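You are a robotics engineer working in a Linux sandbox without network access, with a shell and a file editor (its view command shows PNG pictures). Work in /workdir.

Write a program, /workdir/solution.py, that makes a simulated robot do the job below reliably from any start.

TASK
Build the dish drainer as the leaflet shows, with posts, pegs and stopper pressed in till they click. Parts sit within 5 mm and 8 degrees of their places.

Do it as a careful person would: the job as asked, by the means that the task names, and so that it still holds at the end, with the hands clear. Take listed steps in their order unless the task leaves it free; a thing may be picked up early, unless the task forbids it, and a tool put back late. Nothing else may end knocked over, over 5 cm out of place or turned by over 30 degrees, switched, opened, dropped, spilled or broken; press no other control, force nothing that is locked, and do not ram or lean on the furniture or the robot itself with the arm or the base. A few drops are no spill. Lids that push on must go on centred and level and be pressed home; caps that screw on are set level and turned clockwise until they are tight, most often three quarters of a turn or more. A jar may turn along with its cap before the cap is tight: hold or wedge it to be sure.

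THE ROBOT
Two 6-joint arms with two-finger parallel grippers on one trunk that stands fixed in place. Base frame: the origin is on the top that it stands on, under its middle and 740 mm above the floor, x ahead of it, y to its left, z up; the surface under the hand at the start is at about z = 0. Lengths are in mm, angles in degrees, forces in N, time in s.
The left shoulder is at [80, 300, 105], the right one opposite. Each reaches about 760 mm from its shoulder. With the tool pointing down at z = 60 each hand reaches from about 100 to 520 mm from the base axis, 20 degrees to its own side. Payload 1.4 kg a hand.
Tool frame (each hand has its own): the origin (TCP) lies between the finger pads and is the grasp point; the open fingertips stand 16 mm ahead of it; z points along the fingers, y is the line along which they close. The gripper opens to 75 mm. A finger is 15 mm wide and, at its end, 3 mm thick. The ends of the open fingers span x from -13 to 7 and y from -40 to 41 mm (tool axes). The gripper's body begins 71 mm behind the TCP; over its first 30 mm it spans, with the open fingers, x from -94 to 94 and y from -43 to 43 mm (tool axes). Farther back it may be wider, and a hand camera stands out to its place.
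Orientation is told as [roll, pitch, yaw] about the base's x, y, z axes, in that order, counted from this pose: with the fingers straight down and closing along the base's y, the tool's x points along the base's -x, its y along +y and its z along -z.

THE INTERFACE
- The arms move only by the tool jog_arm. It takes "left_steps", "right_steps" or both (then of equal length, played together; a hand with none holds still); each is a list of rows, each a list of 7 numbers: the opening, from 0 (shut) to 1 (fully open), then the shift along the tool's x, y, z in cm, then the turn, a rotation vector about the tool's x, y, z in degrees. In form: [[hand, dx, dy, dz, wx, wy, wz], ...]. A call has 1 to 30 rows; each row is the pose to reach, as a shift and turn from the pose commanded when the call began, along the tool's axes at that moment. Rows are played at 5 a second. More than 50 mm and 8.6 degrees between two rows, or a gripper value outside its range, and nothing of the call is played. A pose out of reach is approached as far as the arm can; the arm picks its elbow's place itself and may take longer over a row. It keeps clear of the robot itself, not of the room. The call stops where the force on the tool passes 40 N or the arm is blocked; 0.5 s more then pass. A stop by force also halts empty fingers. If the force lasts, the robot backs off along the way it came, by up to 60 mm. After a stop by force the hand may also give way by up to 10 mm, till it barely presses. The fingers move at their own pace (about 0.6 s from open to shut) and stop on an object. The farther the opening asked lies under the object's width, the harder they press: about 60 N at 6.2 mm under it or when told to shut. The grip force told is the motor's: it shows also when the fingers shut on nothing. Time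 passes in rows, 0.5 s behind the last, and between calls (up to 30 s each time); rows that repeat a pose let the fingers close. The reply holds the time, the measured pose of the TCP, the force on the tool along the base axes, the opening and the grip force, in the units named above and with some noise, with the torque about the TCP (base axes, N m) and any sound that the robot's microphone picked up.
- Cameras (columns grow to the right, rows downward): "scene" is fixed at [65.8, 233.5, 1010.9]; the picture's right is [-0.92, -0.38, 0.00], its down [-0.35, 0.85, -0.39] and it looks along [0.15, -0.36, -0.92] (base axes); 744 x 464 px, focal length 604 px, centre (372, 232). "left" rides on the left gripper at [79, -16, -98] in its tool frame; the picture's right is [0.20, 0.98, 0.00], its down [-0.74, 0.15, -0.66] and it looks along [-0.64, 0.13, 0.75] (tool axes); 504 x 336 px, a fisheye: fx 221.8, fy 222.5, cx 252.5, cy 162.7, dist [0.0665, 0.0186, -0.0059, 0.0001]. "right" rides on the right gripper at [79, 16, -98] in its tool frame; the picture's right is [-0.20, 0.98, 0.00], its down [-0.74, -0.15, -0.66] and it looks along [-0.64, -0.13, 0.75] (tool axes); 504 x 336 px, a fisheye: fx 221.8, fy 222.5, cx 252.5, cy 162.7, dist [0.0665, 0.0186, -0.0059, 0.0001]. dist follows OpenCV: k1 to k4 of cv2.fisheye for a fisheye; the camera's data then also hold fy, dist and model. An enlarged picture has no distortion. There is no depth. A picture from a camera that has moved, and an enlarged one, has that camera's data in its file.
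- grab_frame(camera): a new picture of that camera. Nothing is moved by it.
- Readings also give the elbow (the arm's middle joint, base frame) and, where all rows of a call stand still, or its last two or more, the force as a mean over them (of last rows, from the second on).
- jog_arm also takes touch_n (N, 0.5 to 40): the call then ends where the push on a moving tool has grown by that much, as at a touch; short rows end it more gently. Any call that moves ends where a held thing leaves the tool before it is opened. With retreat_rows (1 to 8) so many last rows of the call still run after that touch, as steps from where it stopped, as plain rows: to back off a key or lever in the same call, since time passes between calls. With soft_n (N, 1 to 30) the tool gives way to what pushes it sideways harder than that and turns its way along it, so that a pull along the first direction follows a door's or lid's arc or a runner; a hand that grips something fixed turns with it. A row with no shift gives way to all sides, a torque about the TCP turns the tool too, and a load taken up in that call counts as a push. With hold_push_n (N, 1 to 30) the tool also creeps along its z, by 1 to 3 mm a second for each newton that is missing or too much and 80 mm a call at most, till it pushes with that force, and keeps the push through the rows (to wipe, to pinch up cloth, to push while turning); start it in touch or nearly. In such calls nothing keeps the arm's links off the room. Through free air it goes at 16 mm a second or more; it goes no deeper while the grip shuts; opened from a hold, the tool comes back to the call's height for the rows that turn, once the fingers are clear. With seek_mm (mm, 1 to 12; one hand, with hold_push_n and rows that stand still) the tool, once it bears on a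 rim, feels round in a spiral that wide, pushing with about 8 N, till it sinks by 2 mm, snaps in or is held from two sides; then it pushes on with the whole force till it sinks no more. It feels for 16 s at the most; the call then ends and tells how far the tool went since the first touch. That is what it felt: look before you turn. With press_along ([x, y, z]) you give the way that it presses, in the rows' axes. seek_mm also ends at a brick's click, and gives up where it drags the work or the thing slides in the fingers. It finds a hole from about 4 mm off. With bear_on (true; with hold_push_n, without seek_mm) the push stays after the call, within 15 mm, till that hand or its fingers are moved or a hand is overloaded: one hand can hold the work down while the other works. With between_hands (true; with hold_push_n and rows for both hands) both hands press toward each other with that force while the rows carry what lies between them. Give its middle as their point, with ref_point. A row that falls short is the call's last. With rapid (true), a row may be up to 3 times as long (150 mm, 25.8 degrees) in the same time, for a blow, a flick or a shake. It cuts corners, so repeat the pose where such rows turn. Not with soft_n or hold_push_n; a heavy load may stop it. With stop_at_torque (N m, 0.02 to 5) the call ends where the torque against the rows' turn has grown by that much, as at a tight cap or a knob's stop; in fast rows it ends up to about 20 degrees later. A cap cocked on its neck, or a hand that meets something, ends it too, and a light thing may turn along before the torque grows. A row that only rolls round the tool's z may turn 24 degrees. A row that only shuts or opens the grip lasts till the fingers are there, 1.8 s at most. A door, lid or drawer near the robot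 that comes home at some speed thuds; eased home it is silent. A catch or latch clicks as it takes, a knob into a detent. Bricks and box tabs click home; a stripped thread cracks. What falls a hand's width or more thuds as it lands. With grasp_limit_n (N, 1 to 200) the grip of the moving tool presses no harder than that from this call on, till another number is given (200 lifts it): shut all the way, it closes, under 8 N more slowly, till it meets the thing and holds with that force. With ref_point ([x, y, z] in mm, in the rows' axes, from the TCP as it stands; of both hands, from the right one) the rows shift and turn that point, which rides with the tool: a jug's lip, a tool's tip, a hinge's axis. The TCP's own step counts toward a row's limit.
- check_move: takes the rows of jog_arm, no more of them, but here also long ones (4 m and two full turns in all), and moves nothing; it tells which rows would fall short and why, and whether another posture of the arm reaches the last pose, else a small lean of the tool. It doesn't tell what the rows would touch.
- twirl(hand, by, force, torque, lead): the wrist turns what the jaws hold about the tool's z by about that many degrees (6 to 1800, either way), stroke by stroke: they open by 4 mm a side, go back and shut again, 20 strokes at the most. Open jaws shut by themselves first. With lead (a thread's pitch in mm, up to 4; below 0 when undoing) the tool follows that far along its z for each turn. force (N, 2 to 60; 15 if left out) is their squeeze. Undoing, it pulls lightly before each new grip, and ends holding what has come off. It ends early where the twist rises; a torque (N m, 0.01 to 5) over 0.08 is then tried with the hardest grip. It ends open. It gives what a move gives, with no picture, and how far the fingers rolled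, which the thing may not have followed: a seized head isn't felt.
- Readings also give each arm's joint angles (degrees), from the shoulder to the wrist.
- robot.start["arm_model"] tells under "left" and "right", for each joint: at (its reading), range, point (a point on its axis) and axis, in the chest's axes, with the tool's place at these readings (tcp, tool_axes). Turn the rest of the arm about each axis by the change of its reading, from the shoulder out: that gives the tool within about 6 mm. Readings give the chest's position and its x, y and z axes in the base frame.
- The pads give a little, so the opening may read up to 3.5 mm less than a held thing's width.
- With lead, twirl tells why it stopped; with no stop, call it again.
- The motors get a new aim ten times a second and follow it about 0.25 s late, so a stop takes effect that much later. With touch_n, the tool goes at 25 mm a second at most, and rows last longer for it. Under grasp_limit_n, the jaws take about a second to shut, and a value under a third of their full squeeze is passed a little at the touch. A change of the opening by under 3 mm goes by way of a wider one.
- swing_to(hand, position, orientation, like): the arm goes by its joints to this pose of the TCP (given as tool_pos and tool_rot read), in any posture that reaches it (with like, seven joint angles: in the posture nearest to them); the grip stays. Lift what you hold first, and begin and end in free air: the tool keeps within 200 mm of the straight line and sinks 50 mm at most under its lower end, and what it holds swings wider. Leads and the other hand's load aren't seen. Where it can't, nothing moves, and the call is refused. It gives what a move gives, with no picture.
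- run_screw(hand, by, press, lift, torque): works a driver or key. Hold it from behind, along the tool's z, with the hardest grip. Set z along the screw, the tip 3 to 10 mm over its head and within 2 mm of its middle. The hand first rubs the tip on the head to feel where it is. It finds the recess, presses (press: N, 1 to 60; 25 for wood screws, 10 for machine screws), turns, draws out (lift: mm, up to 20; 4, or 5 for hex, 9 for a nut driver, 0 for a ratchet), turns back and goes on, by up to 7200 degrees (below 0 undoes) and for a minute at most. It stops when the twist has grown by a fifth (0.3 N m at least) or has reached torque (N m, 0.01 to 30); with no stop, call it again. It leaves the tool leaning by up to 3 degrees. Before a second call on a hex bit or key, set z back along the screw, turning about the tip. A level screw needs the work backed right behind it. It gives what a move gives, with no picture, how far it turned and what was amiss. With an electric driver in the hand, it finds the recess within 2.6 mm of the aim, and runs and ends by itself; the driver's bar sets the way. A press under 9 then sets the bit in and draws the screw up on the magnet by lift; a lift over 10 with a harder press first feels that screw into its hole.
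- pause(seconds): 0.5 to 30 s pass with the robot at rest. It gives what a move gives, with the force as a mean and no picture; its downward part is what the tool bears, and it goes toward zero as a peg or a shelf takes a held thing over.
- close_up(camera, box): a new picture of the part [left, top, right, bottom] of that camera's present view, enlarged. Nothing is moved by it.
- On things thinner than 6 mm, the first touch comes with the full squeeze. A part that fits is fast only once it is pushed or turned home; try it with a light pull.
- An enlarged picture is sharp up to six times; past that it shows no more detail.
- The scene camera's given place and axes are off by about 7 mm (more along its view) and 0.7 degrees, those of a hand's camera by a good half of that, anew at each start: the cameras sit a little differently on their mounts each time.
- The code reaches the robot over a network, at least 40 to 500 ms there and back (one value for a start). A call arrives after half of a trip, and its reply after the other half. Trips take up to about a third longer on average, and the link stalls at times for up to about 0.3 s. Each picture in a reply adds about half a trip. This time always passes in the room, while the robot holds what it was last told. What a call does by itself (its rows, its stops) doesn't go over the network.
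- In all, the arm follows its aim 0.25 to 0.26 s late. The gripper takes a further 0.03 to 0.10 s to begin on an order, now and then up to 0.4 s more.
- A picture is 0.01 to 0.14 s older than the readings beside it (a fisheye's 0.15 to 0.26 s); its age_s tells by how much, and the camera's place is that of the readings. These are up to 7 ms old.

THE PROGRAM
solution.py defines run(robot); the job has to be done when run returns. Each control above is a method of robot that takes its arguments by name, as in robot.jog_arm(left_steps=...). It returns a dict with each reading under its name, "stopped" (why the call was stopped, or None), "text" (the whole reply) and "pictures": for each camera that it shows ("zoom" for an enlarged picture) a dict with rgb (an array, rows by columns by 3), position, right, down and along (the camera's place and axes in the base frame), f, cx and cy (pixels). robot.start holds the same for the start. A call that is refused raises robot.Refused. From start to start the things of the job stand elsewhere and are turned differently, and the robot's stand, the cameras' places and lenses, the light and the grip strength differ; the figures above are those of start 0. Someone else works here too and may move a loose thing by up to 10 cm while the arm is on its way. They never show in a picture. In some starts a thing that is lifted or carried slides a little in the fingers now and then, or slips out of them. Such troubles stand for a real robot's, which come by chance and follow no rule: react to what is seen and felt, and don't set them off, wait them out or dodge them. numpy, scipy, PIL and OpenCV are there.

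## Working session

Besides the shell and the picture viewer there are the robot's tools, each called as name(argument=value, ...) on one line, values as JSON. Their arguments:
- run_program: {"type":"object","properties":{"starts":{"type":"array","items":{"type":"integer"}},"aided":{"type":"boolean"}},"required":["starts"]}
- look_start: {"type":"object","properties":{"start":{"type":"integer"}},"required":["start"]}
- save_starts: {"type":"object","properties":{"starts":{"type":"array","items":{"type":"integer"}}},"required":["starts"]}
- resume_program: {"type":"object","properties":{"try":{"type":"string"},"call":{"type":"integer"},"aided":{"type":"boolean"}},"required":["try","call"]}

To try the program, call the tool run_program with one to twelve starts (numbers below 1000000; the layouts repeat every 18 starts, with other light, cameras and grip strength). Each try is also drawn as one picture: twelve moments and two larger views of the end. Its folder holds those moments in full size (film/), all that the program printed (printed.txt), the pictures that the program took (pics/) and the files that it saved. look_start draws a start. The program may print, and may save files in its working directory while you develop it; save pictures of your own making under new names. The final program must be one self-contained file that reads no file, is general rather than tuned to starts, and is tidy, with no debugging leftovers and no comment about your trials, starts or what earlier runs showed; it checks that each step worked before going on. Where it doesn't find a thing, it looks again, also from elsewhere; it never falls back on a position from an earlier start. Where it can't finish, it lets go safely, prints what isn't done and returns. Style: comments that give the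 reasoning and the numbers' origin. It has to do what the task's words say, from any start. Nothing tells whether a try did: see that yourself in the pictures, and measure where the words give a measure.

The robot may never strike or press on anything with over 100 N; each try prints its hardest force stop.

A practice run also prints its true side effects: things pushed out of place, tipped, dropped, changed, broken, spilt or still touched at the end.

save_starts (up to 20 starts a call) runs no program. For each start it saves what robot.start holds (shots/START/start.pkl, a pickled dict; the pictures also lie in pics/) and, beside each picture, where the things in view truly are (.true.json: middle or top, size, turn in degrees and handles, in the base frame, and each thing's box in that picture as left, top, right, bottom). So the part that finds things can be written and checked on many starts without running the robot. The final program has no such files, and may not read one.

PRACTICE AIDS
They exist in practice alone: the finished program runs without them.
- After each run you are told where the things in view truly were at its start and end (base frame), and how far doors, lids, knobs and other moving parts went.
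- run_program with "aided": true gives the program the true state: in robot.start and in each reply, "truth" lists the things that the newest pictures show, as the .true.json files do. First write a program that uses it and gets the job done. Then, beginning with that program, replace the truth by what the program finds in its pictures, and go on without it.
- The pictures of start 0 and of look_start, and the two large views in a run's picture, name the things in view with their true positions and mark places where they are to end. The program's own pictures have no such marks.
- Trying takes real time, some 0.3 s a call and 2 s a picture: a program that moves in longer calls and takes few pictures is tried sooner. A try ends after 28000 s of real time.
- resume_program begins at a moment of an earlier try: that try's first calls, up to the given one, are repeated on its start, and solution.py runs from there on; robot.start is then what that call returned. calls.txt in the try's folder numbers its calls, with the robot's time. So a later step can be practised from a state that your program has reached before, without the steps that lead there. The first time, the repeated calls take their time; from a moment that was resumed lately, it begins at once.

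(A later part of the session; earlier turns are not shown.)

```bash
cd /workdir; cat src/g_plan.py
```

```text
# ---------------------------------------------------------------- planning

FAR = 40.0    # gaps wider than this don't matter
HOVER = 14.0  # a part arrives this far above its hole
# A rail is let go a little above its seat, since the fingertips reach almost to its underside.
EARLY = {'long rail': 1.0, 'short rail': 4.5}


def solid_gaps(balls, solids):
    gaps = np.full(len(balls), FAR)
    for T, half, r in solids:
        d = np.abs((balls[:, :3] - T[:3, 3]) @ T[:3, :3]) - half
        gaps = np.minimum(gaps, np.linalg.norm(np.maximum(d, 0), axis=1) + np.minimum(d.max(1), 0) - r - balls[:, 3])
    return gaps


def placed(kind, T):
    return [(T @ S, half, r) for S, half, r in SOLIDS[kind]]


class Room:
    """All that one arm has to keep clear of, as groups of solids."""

    def __init__(self, world, arm, but=(), also=(), other_arm=True):
        self.arm = arm
        things = [t for t in world.known() if t not in but and t.parent is not arm]
        other = next(a for a in world.arms.values() if a is not arm)
        groups = [placed(t.kind, t.pose()) for t in things] + [placed(kind, T) for kind, T in also]
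        groups += [MAST, FEET[other.name]]
        if other_arm:
            balls = np.vstack(other.balls(other.true_angles(), other.opening))
            groups.append([slab(b[:3], [b[3] + 15] * 3, b[3] + 15) for b in balls[balls[:, 3] > 12]])
        else:  # wherever it is sent, its upper arm stands about here
            groups.append([rod(other.base + [0, 0, 100], other.base + [0, 0, 400], 125)])
        if world.jars:  # the jars, and beyond them the rest of that kit with its leaflet
            edge = min(jar[1] for jar in world.jars)
            groups += [placed('jar', flat(x, y)) for x, y, _ in world.jars]
            groups.append([slab((420, edge + 330, 0), (280, 300, 140)), slab((640, edge + 300, 0), (110, 300, 270))])
        if not world.leaflet.known:  # its foot is nowhere nearer than 480
            groups += [placed('leaflet', flat(480, y)) for y in (-400, 0, 400)]
        groups.append([slab((0, (world.wall or -440) - 94, 0), (2000, 100, 2000))])
        groups.append([slab((780, 0, 0), (100, 2000, 2000))])  # the back wall, nowhere nearer than 680
        self.groups = groups
        self.bounds = []
        for solids in groups:
            reach = np.array([[T[:3, 3] + s * (np.abs(T[:3, :3]) @ half + r) for s in (-1, 1)] for T, half, r in solids])
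            self.bounds.append((reach[:, 0].min(0) - FAR, reach[:, 1].max(0) + FAR))

    def gaps(self, q, opening, load=None):
        """For each posture: the gap to each group, to the arm's own foot and upper arm, and to the table."""
        hand, limbs = self.arm.balls(q, opening)
        frames = links(self.arm.base, q)
        if load is not None:
            hand = np.concatenate([hand, carried(frames[6], load)], 1)
        balls = np.concatenate([hand, limbs], 1).reshape(-1, 4)
        low, high = (balls[:, :3] - balls[:, 3:]).T, (balls[:, :3] + balls[:, 3:]).T
        columns = []
        for solids, (lo, hi) in zip(self.groups, self.bounds):
            near = np.flatnonzero((low[2] < hi[2]) & (high[0] > lo[0]) & (low[0] < hi[0]) & (high[1] > lo[1]) & (low[1] < hi[1]))
            gaps = np.full(len(balls), FAR)
            if len(near):
                gaps[near] = solid_gaps(balls[near], solids)
            columns.append(gaps.reshape(len(q), -1).min(1))
        columns.append(solid_gaps(hand.reshape(-1, 4), FEET[self.arm.name]).reshape(len(q), -1).min(1))
        up = (hand[..., :3] - frames[1][:, None, :3, 3]) @ frames[1][:, :3, :3]
        up[..., 2] -= np.clip(up[..., 2], 0, UPPER)
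        columns.append((np.linalg.norm(up, axis=-1) - hand[..., 3] - 42).min(1))
        columns.append((hand[..., 2] - hand[..., 3]).min(1))
        return np.minimum(np.stack(columns, 1), FAR)

    def leeway(self, q):
        return leeway(q - self.arm.belief.x[self.arm.own[:6]])

    def route(self, start, goal, opening, load=None):
        """Joint angles from start to goal with the gap at each; straight if that is free, else over via points."""
        ends = np.array([start, goal])
        end_gaps = self.gaps(ends, opening, load).min(1)
        if end_gaps[1] < -2:
            log('  route blocked', np.round(self.gaps(ends, opening, load)[1]))  # dbg
            return None
        end_points = links(self.arm.base, ends)[6][:, :3, 3]

        def leg(a, b, step):
            q = np.linspace(a, b, int(sweep(self.arm.base, a, b) / step) + 2)
            gaps = self.gaps(q, opening, load).min(1)
            away = np.linalg.norm(links(self.arm.base, q)[6][:, None, :3, 3] - end_points, axis=-1)
            # Near an end that is itself tight, it is enough for the gap to grow.
            return q, gaps, (gaps - np.minimum((end_gaps + 0.12 * away).min(1) - 1.5, 22)).min()

        rng = np.random.default_rng(0)
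        tries = [[]]
        for k in range(400):  # raising the shoulder or the elbow lifts the hand
            size = math.radians(3 + k / 8)
            lifts = [-size * rng.uniform([0, -0.3, -0.5, 0, 0, 0], [0, 1.3, 1.3, 0, 0, 0])
                     + size * rng.normal(size=6) * [0.2, 0, 0, 0.4, 0.3, 0.5] * (k % 2) for _ in range(2)]
            shares = rng.uniform(0, 0.3, 2) * (k % 3 == 0)
            vias = [start + shares[0] * (goal - start) + lifts[0], goal + shares[1] * (start - goal) + lifts[1]]
            tries.append([np.clip(v, JOINT_LOW + 0.1, JOINT_HIGH - 0.1) for v in vias])
        best = None
        for vias in tries:
            stops = [start, *vias, goal]
            worst = 0.0
            for a, b in zip(stops, stops[1:]):
                worst = min(worst, leg(a, b, 14)[2])
                if best and worst <= best[0]:
                    break
            else:
                best = worst, stops
            if best[0] >= 0:
                break
        legs = [leg(a, b, 5)[:2] for a, b in zip(best[1], best[1][1:])]
        least = min(gaps.min() for _, gaps in legs)
        log('  route', len(legs), round(best[0], 1), round(least, 1), end_gaps)  # dbg
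        return legs if least > min(end_gaps.min() - 1.5, 6) else None


def sweep(base, a, b):
    """About how far, in mm, the hand's parts travel from posture a to b."""
    T = links(base, np.linspace(a, b, 4))[6]
    shift = np.linalg.norm(np.diff(T[:, :3, 3], axis=0), axis=1).sum()
    return max(shift, 160 * np.abs(b - a).max())


class Grasp:
    """The tool's pose in the part's frame, the part's width there, and how much less it is liked."""

    def __init__(self, G, width, cost, spare=6.0):
        self.G, self.width, self.cost, self.opening = G, width, cost, min(width + 2 * spare, 75.0)

    def moved(self, G):
        return Grasp(G, self.width, self.cost, (self.opening - self.width) / 2)

    def back_off(self, kind):
        """How far back along its axis the open hand is clear of the part by more than it may be off."""
        balls = finger_balls(self.opening)
        balls = np.vstack([balls, balls * [1, 0, 1, 1]])
        return next((d for d in range(30, 90, 6)
                     if solid_gaps(carried(self.G @ pose((0, 0, -d)), balls), SOLIDS[kind]).min() > 10), 90)


def grasps(kind):
    found = []
    if kind in PLUGGED:
        for height in {'post': (44,), 'peg': (50, 68, 86), 'stopper': (33,)}[kind]:
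            found += [Grasp(tool_pose((0, 0, height), 0, lean), 16, (abs(lean - 12) / 18) ** 2)
                      for lean in (-20, -10, 0, 10, 20, 28, 35, 42, 50)]
    elif kind == 'hoop':  # across the top bar, about which the hand may also roll
        for y, z, rolls in ((0, 77, (0, 15, -15, 30, -30, 42, -42)), (-30, 72, (0,)), (30, 72, (0,))):
            found += [Grasp(pose((0, y, z), ry(roll)) @ tool_pose((0, 0, 0), 90, lean), 10,
                            (abs(lean - 5) / 25) ** 2 + (roll / 25) ** 2 + abs(y) / 30, 4.5)
                      for roll in rolls for lean in (-30, -15, 0, 10, 20, 30, 40)]
    elif kind == 'cup':  # round the whole cup, or pinching one wall
        for yaw, half in ((0, 27), (90, 23)):
            for lean in (-30, -15, 0, 12, 24, 35, 45):
                cost = (abs(lean - 8) / 25) ** 2
                found.append(Grasp(tool_pose((0, 0, 74), yaw, lean), 2 * half, cost))
                found += [Grasp(flat(0, 0, yaw) @ tool_pose((0, s * (half - 1.5), 80), 0, lean), 2.5, cost + 1.5, 7)
                          for s in (1, -1)]
    else:  # the camera sees about 80 mm along the rail, so the hole on its side should be that near
        hole = TIPS[kind][0, 0]
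        for x in np.arange(-hole + 28, hole - 27, 14):
            for lean in (-30, -15, 0, 12, 24, 35, 45):
                z = 3.5 + 16 * math.cos(math.radians(lean)) + 6 * abs(math.sin(math.radians(lean)))
                cost = (lean / 30) ** 2 + (x / 90) ** 2 + soft(x + hole, 70, 100) * 1.5
                found.append(Grasp(tool_pose((x, 0, z), 0, lean), 18, cost, 4.0))
    return found


def spins(kind):
    """The turns after which a part looks the same."""
    return np.array([flat(0, 0, a) for a in range(0, 360, 15 if kind in PLUGGED else 180)])


def crowding(gaps, least):
    """A cost for gaps under 10 mm. The last column is the table, which fingertips may come close to."""
    eased = gaps + np.eye(gaps.shape[1])[-1] * 8
    return np.where(gaps.min(1) < least, np.inf, 6 * (np.maximum(1 - eased / 10, 0) ** 2).sum(1))


def rate(world, arm, part, T, options, lift, ease=0.0):
    """For each grasp: the cost of handling the part at pose T, and the best of its spins.

    With `ease`, gaps (mm) and joint leeway (degrees) may be that much less than a plan asks for.
    """
    turns = spins(part.kind)
    room = Room(world, arm, [part], other_arm=False)
    costs = np.full((len(options), len(turns)), np.inf)
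    own = placed(part.kind, T)
    for k, grasp in enumerate(options):
        at, back = T @ turns @ grasp.G, grasp.back_off(part.kind)
        steps = [at, at @ pose((0, 0, -back / 2)), at @ pose((0, 0, -back)), raised(at, lift / 2), raised(at, lift)]
        q = angles(arm.base, np.array(steps))
        room_left = room.leeway(q).min(0)
        ok = np.flatnonzero(room_left > 4 - ease)
        if not len(ok):
            continue
        cost = 3 * soft(room_left[ok], 18, 4) ** 2 + ((q[0, ok, 4:] / [0.8, 1.6]) ** 2).sum(1)
        keep = np.argsort(cost)[:12]
        ok, cost = ok[keep], cost[keep]
        empty = q[:3, ok].reshape(-1, 6)
        itself = solid_gaps(arm.balls(empty, grasp.opening)[0].reshape(-1, 4), own).reshape(3, len(ok), -1).min((0, 2))
        gaps = np.vstack([room.gaps(empty, grasp.opening), room.gaps(q[3:, ok].reshape(-1, 6), grasp.width)])
        cost += crowding(gaps.reshape(5, len(ok), -1).min(0), 0.5 - ease)
        costs[k, ok] = np.where(itself > 1 - ease, cost, np.inf)
    return costs.min(1), turns[costs.argmin(1)]


class Plan:
    """One arm takes a part with one grasp; `spin` turns the part's frame to the grasp's."""

    def __init__(self, cost, part, arm, grasp, spin):
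        self.cost, self.part, self.arm, self.grasp, self.spin = cost, part, arm, grasp, spin


def lift_of(part):
    """How far a part has to rise to be clear of its hole, or of what it rests on."""
    return 12 + (DEPTH[part.kind] if isinstance(part.parent, Thing) else 10)


def rate_putting(world, arm, part, place, options, ease=0.0):
    early = EARLY.get(part.kind, 0.0)
    return rate(world, arm, part, raised(place.pose(), early), options, place.depth(part.kind) + HOVER - early, ease)


def plan_transfer(world, part, place):
    """The cheapest plan over both arms and all grasps that can leave the part at that place, or None."""
    best = None
    for arm in world.arms.values():
        options = grasps(part.kind)
        taking, turns = rate(world, arm, part, part.pose(), options, lift_of(part))
        able = np.flatnonzero(np.isfinite(taking))
        if not len(able):
            continue
        putting, _ = rate_putting(world, arm, part, place, [options[k] for k in able])
        total = taking[able] + putting + [options[k].cost for k in able]
        k = int(total.argmin())
        if np.isfinite(total[k]) and (best is None or total[k] < best.cost):
            best = Plan(float(total[k]), part, arm, options[able[k]], turns[able[k]])
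    return best


def vantage(world, arm, point, seed, distance):
    """A posture from which the hand's camera has the point in plain view, with its cost; or None."""
    rng = np.random.default_rng(seed)
    n = 3000
    slant, far = np.radians(rng.uniform(0, 50, n)), distance * rng.uniform(0.75, 1.3, n)
    looks = Rotation.from_euler('ZYZ', np.c_[rng.uniform(0, 2 * np.pi, n), np.pi - slant,
                                             rng.uniform(0, 2 * np.pi, n)]).as_matrix()
    C = np.tile(np.eye(4), (n, 1, 1))
    C[:, :3, 3] = point - looks[:, :, 2] * far[:, None]
    C[:, :3, :3] = looks @ rx(-19)  # the clear part of the picture lies 19 degrees above its middle
    T = C @ inv(arm.camera.local)
    q = angles(arm.base, T)
    room = Room(world, arm, other_arm=False)
    cost = ((slant / 0.45) ** 2 + ((far / distance - 1) / 0.25) ** 2 + ((q[:, 4:] / [0.7, 2.0]) ** 2).sum(1)
            + 0.4 * np.abs(q - arm.q).max(1) + 4 * soft(-arm.side * T[:, 1, 3], 0, 150) + rng.uniform(0, 0.5, n))
    # At 150 mm the fingers pass over all that may stand unseen on the table.
    ok = np.flatnonzero((room.leeway(q) > 6) & (T[:, 2, 3] > 150) & (T[:, 0, 3] < 480))
    ok = ok[np.argsort(cost[ok])[:60]]
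    if len(ok):
        ok = ok[room.gaps(q[ok], 75).min(1) > 35]
    return (float(cost[ok[0]]), q[ok[0]]) if len(ok) else None


def arm_gap(a, qa, b, qb):
    """The least gap between arm a in each of its postures and arm b in any of its own."""
    A, B = (np.concatenate(arm.balls(q, 75), 1) for arm, q in ((a, qa), (b, qb)))
    A, B = A[:, A[0, :, 3] > 12], B[:, B[0, :, 3] > 12].reshape(-1, 4)
    return np.array([(np.linalg.norm(x[:, None, :3] - B[:, :3], axis=-1) - x[:, None, 3] - B[:, 3]).min() for x in A])


def parking(world, arm, heading=None, other=None, postures=None):
    """A high, drawn-in posture near that heading which leaves the other arm room for its postures."""
    q = np.radians([[h, shoulder, elbow, 92, 0, 0] for h in range(-90, 91, 10) for shoulder, elbow in ((-24, 106), (-10, 90))])
    want = 0.5 * (arm.q[0] + 0.3 * arm.side) if heading is None else math.radians(heading)
    cost = np.abs(q[:, 0] - want) + 10 * soft(Room(world, arm, other_arm=False).gaps(q, 75).min(1), 35, 0) ** 2
    if other:
        cost += 10 * soft(arm_gap(arm, q, other, postures), 120, 0) ** 2
    return q[cost.argmin()]
```

```bash
cd /workdir; cat src/i_job.py; cat tmp/harness.py tmp/m3.py tmp/pre.py tmp/sheet.py tmp/ed.py
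```

```text
# ---------------------------------------------------------------- the job

NUDGED = spread((1.5, 1.5, 0.1), (0.05, 0.05, 0.5))  # how far a thing shifts as it is worked on
STRAYED = spread((7, 7, 2), (0.5, 0.5, 4))           # how far round its place a picture is searched
GRIPPED = spread((0.7, 0.4, 0.9), (2.0, 0.5, 0.6))   # a part in the fingers, in the tool's axes
SLID = spread((4, 1, 5), (3, 8, 2))                  # the same, if it has slid


class Job:
    def __init__(self, robot):
        self.robot, self.world = robot, World(robot.start)
        self.hands = {name: Hand(robot, self.world, name) for name in BASES}

    # ---- looking

    def look(self, camera):
        pic = self.robot.grab_frame(camera=camera)['pictures'][camera]
        arm = self.world.arms.get(camera)
        if arm:  # the arm may have crept on since its last reading
            arm.absorb(View.placed(pic) @ inv(arm.camera.local))
        shot = Shot(self.world, camera, pic)
        keep(self, shot, pic)  # dbg
        return shot

    def zoom(self, shot, points, least=70):
        """A close-up round these points of a picture just taken."""
        uv = shot.pixels(points)
        half = np.maximum(np.ptp(uv, axis=0) / 2 + 8, least / 2)
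        middle = (uv.max(0) + uv.min(0)) / 2
        box = np.clip(np.r_[middle - half, middle + half], 0, [shot.view.w, shot.view.h] * 2)
        pic = self.robot.close_up(camera=shot.name, box=[int(v) for v in box])['pictures']['zoom']
        close = Shot(self.world, shot.name, pic, shot)
        keep(self, close, pic)  # dbg
        return close

    def observe(self, shot, thing, wider=None, along=(), least=0.45):
        """Corrects the belief by the thing's edges; `wider` is how far it may have strayed meanwhile."""
        world = self.world
        fit = world.match(shot, thing, along=along)
        if wider is not None and (fit.share < 0.75 or thing.kind in RAILS):
            other = world.match(shot, thing, wider, along)
            # A rail that has shifted lengthwise still matches in all but its ends.
            needed = 0.05 if thing.kind in RAILS else 0.12
            if other.share > max(fit.share + needed, least) and other.count > fit.count + 3:
                log('  WIDER', thing.kind, round(fit.share, 2), fit.count)  # dbg
                thing.loosen(wider)
                fit = other
        before = inv(shot.pose()) @ thing.pose()  # dbg
        if fit.shows(least):
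            world.accept(shot, thing, fit)
        log('  see', shot.name, thing.kind, round(fit.share, 2), fit.count, twist(before, fit.T) * [1, 1, 1, 57, 57, 57], thing.pose()[:3, 3], fit.shows(least))  # dbg
        return fit

    def in_sight(self, shot, thing):
        corners = np.vstack(thing.shape.pieces)
        return shot.shows(apply(thing.pose(), np.vstack([corners, (corners + corners.mean(0)) / 2]))).mean()

    def review(self, shot, but=(), reach=2000.0):
        """Notices which of the loose things within reach of the camera have been moved."""
        world = self.world
        for thing in world.loose():
            if (thing.known and thing is not world.leaflet and thing not in but
                    and gap(thing.pose(), shot.pose())[0] < reach and self.in_sight(shot, thing) > 0.6):
                along = world.standing_in(thing)
                fit = world.match(shot, thing, along=along)
                log('  review', shot.name, thing.kind, round(fit.share, 2), fit.total)  # dbg
                if fit.share < 0.45 and self.observe(shot, thing, level(STRAYED, thing.pose()), along, 0.6).denies():
                    log('  LOST', thing.kind)  # dbg
                    thing.lose()

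    def take_stock(self, shot):
        """Corrects the known things by this picture, and looks for the others in it."""
        world = self.world
        for thing in world.loose():
            if thing.known and thing is not world.leaflet and self.in_sight(shot, thing) > 0.4:
                self.observe(shot, thing, along=world.standing_in(thing), least=0.5)
        find_jars(world, shot)
        failed = set()
        for thing in world.loose():
            # The leaflet is found by the tray, and its pictures could pass for the smaller parts.
            needs = {'leaflet': world.tray, 'stopper': world.leaflet, 'short rail': world.leaflet}.get(thing.kind)
            if not thing.known and (needs is None or needs.known) and thing.kind not in failed:
                if not search(world, shot, thing):
                    failed.add(thing.kind)
        show(self, shot)  # dbg

    def missing(self):
        return [t.kind for t in self.world.loose() if not t.known]

    def other(self, hand):
        return next(h for h in self.hands.values() if h is not hand)

    def go(self, hand, q):
        """Travels to a posture, with the other arm out of the way."""
        arm, other = hand.arm, self.other(hand)
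        way = np.linspace(arm.true_angles(), q, 5)
        if arm_gap(other.arm, other.arm.true_angles()[None], arm, way)[0] < 70:
            other.travel(parking(self.world, other.arm, None, arm, way), rest=0)
        hand.travel(q)

    def view(self, point, seed=0, distance=380.0, hands=None):
        """A picture of that point from whichever free hand gets the better view; None if neither gets there."""
        options = [(vantage(self.world, hand.arm, point, seed, distance), hand)
                   for hand in hands or self.hands.values() if hand.arm.held is None]
        for _, q, hand in sorted([(*found, hand) for found, hand in options if found], key=lambda option: option[0]):
            try:
                self.go(hand, q)
                return self.look(hand.name)
            except Trouble as why:
                log(' view failed', why)  # dbg
        return None

    def look_round(self, scene):
        """Takes stock in a scene picture, then looks from above where least was seen till nothing is missing."""
        world = self.world
        x, y = GRID[..., 0], GRID[..., 1]
        doubt, shot = np.ones(x.shape), scene
        for turn in range(14):
            if shot:
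                self.take_stock(shot)
                close = 1.0 if shot is scene else np.linalg.norm(GRID - shot.pose()[:2, 3], axis=-1) < 330
                doubt *= 1 - 0.9 * close * from_above(shot, unexplained(world, shot), 10)
            if not self.missing():
                return
            sought = max((t for t in world.loose() if not t.known), key=lambda t: t.hint[0])
            left = min([jar[1] for jar in world.jars] + [380])
            free = (x > -40) & (x < 560) & (y > (world.wall or -700) + 10) & (y < left)
            cells = np.c_[GRID[free], np.full(free.sum(), 10.0), np.zeros(free.sum())]
            solids = FEET['left'] + FEET['right'] + MAST + [s for t in world.known() for s in placed(t.kind, t.pose())]
            free[free] = solid_gaps(cells, solids) > 5
            likely = 1.0 if sought.last is None else 0.02 + np.exp(-((GRID - sought.last[:2, 3]) ** 2).sum(-1) / 150 ** 2)
            blurred = cv2.GaussianBlur(doubt * free * likely, (0, 0), 40 / CELL)
            at = np.r_[GRID[np.unravel_index((blurred * free).argmax(), x.shape)], 10]
            if sought.hint[1] is not None and turn % 3 != 2:
                at, sought.hint = sought.hint[1], (0.0, None)
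            log(' look at', at, self.missing())  # dbg
            doubt *= 1 - 0.6 * (np.linalg.norm(GRID - at[:2], axis=-1) < 70)
            shot = self.view(at, turn)
        raise Trouble('not found: ' + ', '.join(self.missing()))

    def overview(self, scene=None):
        """A scene picture of the whole table: the arms step aside twice."""
        for headings in ((40, 70), (-10, -50)):
            for hand, heading in zip(self.hands.values(), headings):
                hand.travel(parking(self.world, hand.arm, heading), rest=0)
            shot = self.look('scene')
            scene = shot.fill_from(scene) if scene else shot
        return scene

    def survey(self):
        world = self.world
        for name in BASES:
            world.calibrate(Shot(world, name, self.robot.start['pictures'][name]))
        scene = Shot(world, 'scene', self.robot.start['pictures']['scene'])
        find_wall(world, scene)
        for hand in self.hands.values():  # up, before anything is known of what stands round the hands
            hand.rise(190)
        scene = self.overview(scene)
        find_wall(world, scene)
        self.look_round(scene)
        # Each arm's errors are learnt from a safe height before it goes down.
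        for name, thing in (('left', world.holder), ('right', world.tray)):
            shot = self.view(thing.pose()[:3, 3] - [30, 0, 0], hands=[self.hands[name]])
            if shot:
                self.take_stock(shot)

    # ---- handling one part

    def sight(self, hand, part):
        """Measures a part that stands in front of the hand, and what it stands in."""
        shot, board = self.look(hand.name), part.parent
        if board:
            board.loosen(NUDGED)
            if self.observe(shot, board, STRAYED, self.world.standing_in(board), 0.4).denies():
                board.lose()
                raise Trouble('the %s has been moved' % board.kind)
        else:
            part.loosen(level(NUDGED, part.pose()))
        fit = self.observe(shot, part, None if board else level(STRAYED, part.pose()))
        self.review(shot, [part, board], 300)
        show(self, shot)  # dbg
        if not fit.shows():
            part.lose()
        if self.missing():
            raise Trouble('not where it was: ' + ', '.join(self.missing()))

    def take(self, plan):
        part, grasp, arm = plan.part, plan.grasp, plan.arm
        hand, back = self.hands[arm.name], grasp.back_off(part.kind)

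        def at(short=0.0):
            return part.pose() @ plan.spin @ grasp.G @ pose((0, 0, -short))

        hand.grip = grasp.opening
        self.go(hand, angles(arm.base, at(back)))
        for _ in range(3):
            self.sight(hand, part)
            log(' pre', twist(arm.pose(), at(back)) * [1, 1, 1, 57, 57, 57])  # dbg
            shift, turn = gap(arm.pose(), at(back))
            if shift < 7 and turn < 3:
                break
            hand.line(at(back))
        for turn in range(3):
            hand.approach(at(back - 2), at())
            off = twist(arm.pose(), at())
            log(' at', off * [1, 1, 1, 57, 57, 57], hand.force())  # dbg
            if np.abs(off[:3] / [2.5, 1.6, 2.0]).max() < 1 + 0.3 * turn:
                break
        lift = lift_of(part)
        hand.fingers(0.0)
        off = twist(arm.pose(), at())
        log(' shut', arm.opening, off * [1, 1, 1, 57, 57, 57], hand.force())  # dbg
        if not max(grasp.width - 5, 0.6) < arm.opening < grasp.width + 3:  # the pads give by up to 3.5 mm
            hand.fingers(max(grasp.opening, min(arm.opening + 8, 75)))
            hand.line(at(back), rest=0)
            part.lose()
            raise Trouble('the fingers missed the ' + part.kind)
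        # The pads centre and square what they grip; only a hoop can swing round its bar.
        held = nudged(np.eye(4), off * [1, 0, 1, part.kind == 'hoop', 1, 0]) @ inv(grasp.G)
        part.put(arm, held, moved_to(GRIPPED, inv(held)))
        arm.held, hand.grasp = part, grasp
        hand.line(raised(arm.pose(), lift), rest=0)

    def measure(self, hand, place, load=True):
        """Measures what the held part is to go into and, with `load`, that part itself."""
        shot, part = self.look(hand.name), hand.arm.held
        if load:
            self.observe(shot, part, moved_to(SLID, inv(part.relative())))
        if place.parent and self.observe(shot, place.parent, STRAYED, least=0.4).denies():
            place.parent.lose()
            raise Trouble('the %s has been moved' % place.parent.kind)
        show(self, shot)  # dbg

    def set_in(self, hand, place):
        world, arm, part = self.world, hand.arm, hand.arm.held
        kind, depth = part.kind, place.depth(part.kind)
        grasp = hand.grasp.moved(inv(part.relative()))
        costs, turns = rate_putting(world, arm, part, place, [grasp], ease=3.0)
        log(' put cost', costs)  # dbg
        if not np.isfinite(costs[0]):
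            raise Trouble('no room to set in the ' + kind)
        place = Place(place.parent, place.seat @ turns[0])

        def at(height):
            return raised(place.pose(), height) @ inv(part.relative())

        def misses():
            """Where each of the part's feet or holes is, seen from its seat."""
            return apply(inv(place.pose()) @ part.pose(), TIPS[kind]) - TIPS[kind]

        self.go(hand, angles(arm.base, at(depth + HOVER)))
        for attempt in range(4):
            place.parent.loosen(NUDGED)
            part.loosen(moved_to(0.3 * GRIPPED, inv(part.relative())))
            self.measure(hand, place)
            log(' tips', np.round(misses(), 1).tolist())  # dbg
            for turn in range(4):
                hand.approach(at(depth + HOVER), at(depth + 4))
                log(' aim ', np.round(misses(), 1).tolist())  # dbg
                self.measure(hand, place, kind in RAILS)
                log(' tips', np.round(misses(), 1).tolist())  # dbg
                if np.linalg.norm(misses()[:, :2], axis=1).max() < (0.6 + 0.1 * turn) * CATCH[kind]:
                    break
            if kind in RAILS:
                hand.line(at(depth - 6), step=4)
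                self.measure(hand, place)  # dbg
                log(' half', np.round(misses(), 1).tolist(), hand.force())  # dbg
                hand.line(at(EARLY[kind]), step=6)
                self.measure(hand, place)
                home = misses()[:, 2].max() < EARLY[kind] + 5
            else:
                click = hand.push(5)  # lightly at first: a hard push on the rim bends the wrist aside
                log(' pushed', np.round(misses(), 1).tolist(), hand.force(), click)  # dbg
                if misses()[:, 2].max() > depth - 5:
                    click = hand.push(8, seek_mm=5)
                    log(' sought', np.round(misses(), 1).tolist(), hand.force(), click)  # dbg
                for force in (20, 30) if kind in PLUGGED else ():
                    if not click and misses()[:, 2].max() < depth - 5:
                        click = hand.push(force, rows=5)
                home = click if kind in PLUGGED else misses()[:, 2].max() < 4
            log(' in', np.round(misses(), 1).tolist(), hand.force(), home)  # dbg
            if home:
                break
            hand.anchor()
            hand.line(raised(arm.pose(), depth + HOVER - min(misses()[:, 2].min(), depth / 2)))
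        else:
            raise Trouble('the %s does not go in' % kind)
        hand.fingers(grasp.opening)
        part.put(place.parent, place.seat, IN_HOLE[kind])
        arm.held = None
        if kind not in RAILS:
            hand.anchor()
        hand.line(arm.pose() @ pose((0, 0, -grasp.back_off(kind))))
        shot = self.look(hand.name)
        place.parent.loosen(NUDGED)
        self.observe(shot, place.parent, STRAYED, least=0.4)
        fit = self.observe(shot, part, least=0.4)
        show(self, shot)  # dbg
        log(' seated', twist(place.seat, part.relative()) * [1, 1, 1, 57, 57, 57])  # dbg

    def choose(self, kind, place):
        """A plan for one of the parts of that kind: a stray one first, else the first of a row."""
        world = self.world
        parts = [p for p in world.all(kind) if p.parent is not world.tray]
        loose = [p for p in parts if p.parent is None]
        for group in [loose] + [[p] for p in parts if p not in loose]:
            plans = [plan for plan in (plan_transfer(world, p, place) for p in group) if plan]
            if plans:
                return min(plans, key=lambda plan: plan.cost)
        raise Trouble('no way to take the ' + kind)

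    def loaded(self):
        return next((hand for hand in self.hands.values() if hand.arm.held), None)

    def mount(self, kind, seat):
        world, place = self.world, Place(self.world.tray, seat)
        for attempt in range(3):
            try:
                if not self.loaded():
                    shot = self.look('scene')
                    self.review(shot)
                    show(self, shot)  # dbg
                if self.missing():
                    for hand in self.hands.values():
                        hand.rise(170)
                    self.look_round(self.overview())
                if not self.loaded():
                    plan = self.choose(kind, place)
                    log('PLAN', kind, plan.arm.name, round(plan.cost, 1), plan.grasp.G[:3, 3], plan.grasp.G[:3, 2], plan.part.pose()[:3, 3])  # dbg
                    self.take(plan)
                self.set_in(self.loaded(), place)
                return
            except Trouble as why:
                log('TROUBLE', why); mark(self, 'trouble')  # dbg
        raise Trouble('the %s could not be mounted' % kind)


# ---- development harness (not in the final program)
import pickle, sys, types, os, time, io
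np.set_printoptions(precision=2, suppress=True, linewidth=220)
_mod = types.ModuleType('sol'); sys.modules['sol'] = _mod
for _k, _v in list(globals().items()):
    if isinstance(_v, type) and _v.__module__ == __name__: _v.__module__ = 'sol'; setattr(_mod, _k, _v)
LOG = []; N = dict(calls=0, shots=0, t0=time.time(), f=None)
def log(*a):
    if N['f'] is None: N['f'] = open('log.txt', 'w')
    print('[%d %.0f]' % (N['calls'], time.time() - N['t0']), *a, file=N['f'], flush=True)
class P(pickle.Pickler):
    def persistent_id(self, o):
        if isinstance(o, Spy): return 'robot'
        if isinstance(o, Shape):
            for k, v in SHAPES.items():
                if v is o: return k
class U(pickle.Unpickler):
    robot = None
    def persistent_load(self, k): return U.robot if k == 'robot' else SHAPES[k]
def dump(o, path):
    with open(path, 'wb') as f: P(f).dump(o)
def undump(path): return U(open(path, 'rb')).load()
class Spy:
    def __init__(s, robot): s.r = robot; s.start = robot.start; s.Refused = robot.Refused; s.rec = []
    def __getattr__(s, k):
        f = getattr(s.r, k)
        def g(**a):
            N['calls'] += 1; t = time.time(); r = f(**a)
            s.rec.append((N['calls'], k, a, {x: y for x, y in r.items() if x != 'pictures'}, time.time() - t))
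            if k == 'jog_arm' and (len(a) > 1 or r['stopped']): log('  text', {x: y for x, y in a.items() if 'steps' not in x}, '|', brief(r['text']))
            return r
        return g
def brief(text):
    return ' / '.join(l for l in text.split('\n') if not l.startswith(('left_', 'right_', 'chest', 't:', 'left joints', 'right joints')))[:600]
def keep(job, shot, pic):
    N['shots'] += 1; shot.no = N['calls']; os.makedirs('st', exist_ok=True)
    if KEEP: dump((job.world, shot.name, pic, shot.view.gain, shot.aim), 'st/shot%04d.pkl' % N['calls'])
def show(job, shot):
    if KEEP: cv2.imwrite('st/fit%04d.jpg' % shot.no, draw(job.world, shot, 2)[..., ::-1])
def mark(job, name):
    os.makedirs('st', exist_ok=True); log('MARK', name); dump(job, 'st/job%04d.pkl' % N['calls'])
def overlay(view,body,T,others=(),blocked=None,s=2,img=None,col=None):
    X,tan,kind=edge_points(view,body,T,others,blocked)
    if img is None: img=cv2.resize(view.rgb,None,fx=s,fy=s,interpolation=cv2.INTER_CUBIC)
    if len(X)==0: return img
    uv,n=edge_pixels(view,T,X,tan); off,p=find_edges(view,uv,n,kind,2)
    for a,o,pp in zip(uv,off,p):
        c=col or ((0,255,0) if abs(o)<0.9 and pp>0.03 else (255,0,0))
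        cv2.circle(img,tuple(np.round(((a+0.5)*s-0.5)*16).astype(int)),12,c,-1,cv2.LINE_AA,4)
    return img
def draw(world,shot,s=1):
    im=cv2.resize(np.ascontiguousarray(shot.view.rgb),None,fx=s,fy=s,interpolation=cv2.INTER_CUBIC); back=inv(shot.pose())
    for t in world.known():
        T=back@t.pose()
        if T[2,3]>10: overlay(shot.view,Body(t.shape),T,world.hiding(shot,T,extent(t.shape),[t]),shot.blocked,s,im)
    for j in world.jars:
        cv2.polylines(im,[(shot.pixels(ring(28,j[2],at=j[:2]))*s).astype(np.int32)],True,(255,255,0))
    if world.wall: cv2.polylines(im,[(shot.pixels(np.linspace([-100,world.wall,0],[650,world.wall,0],20))*s).astype(np.int32)],False,(255,255,0))
    return im
KEEP = True
def run(robot):
    spy = Spy(robot); U.robot = spy
    try: main(spy)
    except Exception:
        import traceback; log(traceback.format_exc()); print(traceback.format_exc()[-600:])
    finally: pickle.dump(spy.rec, open('rec.pkl', 'wb'))
def main(robot):
    job=Job(robot); job.survey(); mark(job,'surveyed')
    for t in job.world.loose(): log(t.kind,t.pose()[:3,3],yaw_of(t.pose()))
    for k,(kind,seat) in enumerate(SEATS):
        job.mount(kind,seat); mark(job,'done %d %s'%(k,kind))
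import glob
exec(''.join(open(f).read() for f in sorted(glob.glob('/workdir/src/*.py')))+open('/workdir/tmp/dev.py').read())
def truth(i):
    seen={}
    for c in ['scene','left','right']:
        for t in json.load(open(f'/workdir/shots/{i}/pics/000_{c}.true.json'))['things']: seen[(t['name'],tuple(t['centre']))]=t
    return list(seen.values())
def start(i): return pickle.load(open(f'/workdir/shots/{i}/start.pkl','rb'))
import types
_mod = types.ModuleType('sol'); sys.modules['sol'] = _mod
for _k, _v in list(globals().items()):
    if isinstance(_v, type) and _v.__module__ == __name__: _v.__module__ = 'sol'; setattr(_mod, _k, _v)
class U(pickle.Unpickler):
    def persistent_load(self, k): return None if k == 'robot' else SHAPES[k]
def undump(path): return U(open(path, 'rb')).load()
def shot_of(run,no):
    d=glob.glob('/workdir/runs/%s*'%run)[0]
    w,name,pic,gain,aim=undump(d+'/st/shot%04d.pkl'%no)
    s=Shot(w,name,pic); 
    if np.abs(aim-np.eye(4)).max()>1e-9:
        fake=types.SimpleNamespace(view=types.SimpleNamespace(gain=gain,given=s.view.given@inv(aim))); s=Shot(w,name,pic,fake)
    s.no=no
    return w,s
def keep(*a): pass
def show(*a): pass
def mark(*a): pass
def brief(t): return t
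import cv2,glob,numpy as np,sys
# sheet.py RUN [cols] [first] [last] [width]
run=glob.glob('/workdir/runs/%s*'%sys.argv[1])[0]; a=[int(v) for v in sys.argv[2:]]+[3,0,99999,660][len(sys.argv)-2:]
fs=[f for f in sorted(glob.glob(run+'/st/fit*.jpg')) if a[1]<=int(f[-8:-4])<=a[2]]
W=a[3];H=W*2//3;ims=[]
for f in fs:
    i=cv2.imread(f); s=min(W/i.shape[1],H/i.shape[0]); i=cv2.resize(i,None,fx=s,fy=s,interpolation=cv2.INTER_AREA)
    o=np.zeros((H,W,3),np.uint8); o[:i.shape[0],:i.shape[1]]=i[:H,:W]; cv2.putText(o,f[-8:-4],(4,18),0,0.6,(0,255,255),2); ims.append(o)
while len(ims)%a[0]: ims.append(ims[0]*0)
cv2.imwrite('/workdir/tmp/a.png',np.vstack([np.hstack(ims[i:i+a[0]]) for i in range(0,len(ims),a[0])]))
print(len(fs))
def sub(f,a,b,n=1):
    f='/workdir/src/'+f if '/' not in f else f
    s=open(f).read(); assert a in s,(f,a); open(f,'w').write(s.replace(a,b) if n==0 else s.replace(a,b,n))
def between(f,a,b,new):
    """replace from the start of a up to (not including) b"""
    f='/workdir/src/'+f if '/' not in f else f
    s=open(f).read(); i=s.index(a); j=len(s) if b is None else s.index(b,i+1); open(f,'w').write(s[:i]+new+s[j:])
```

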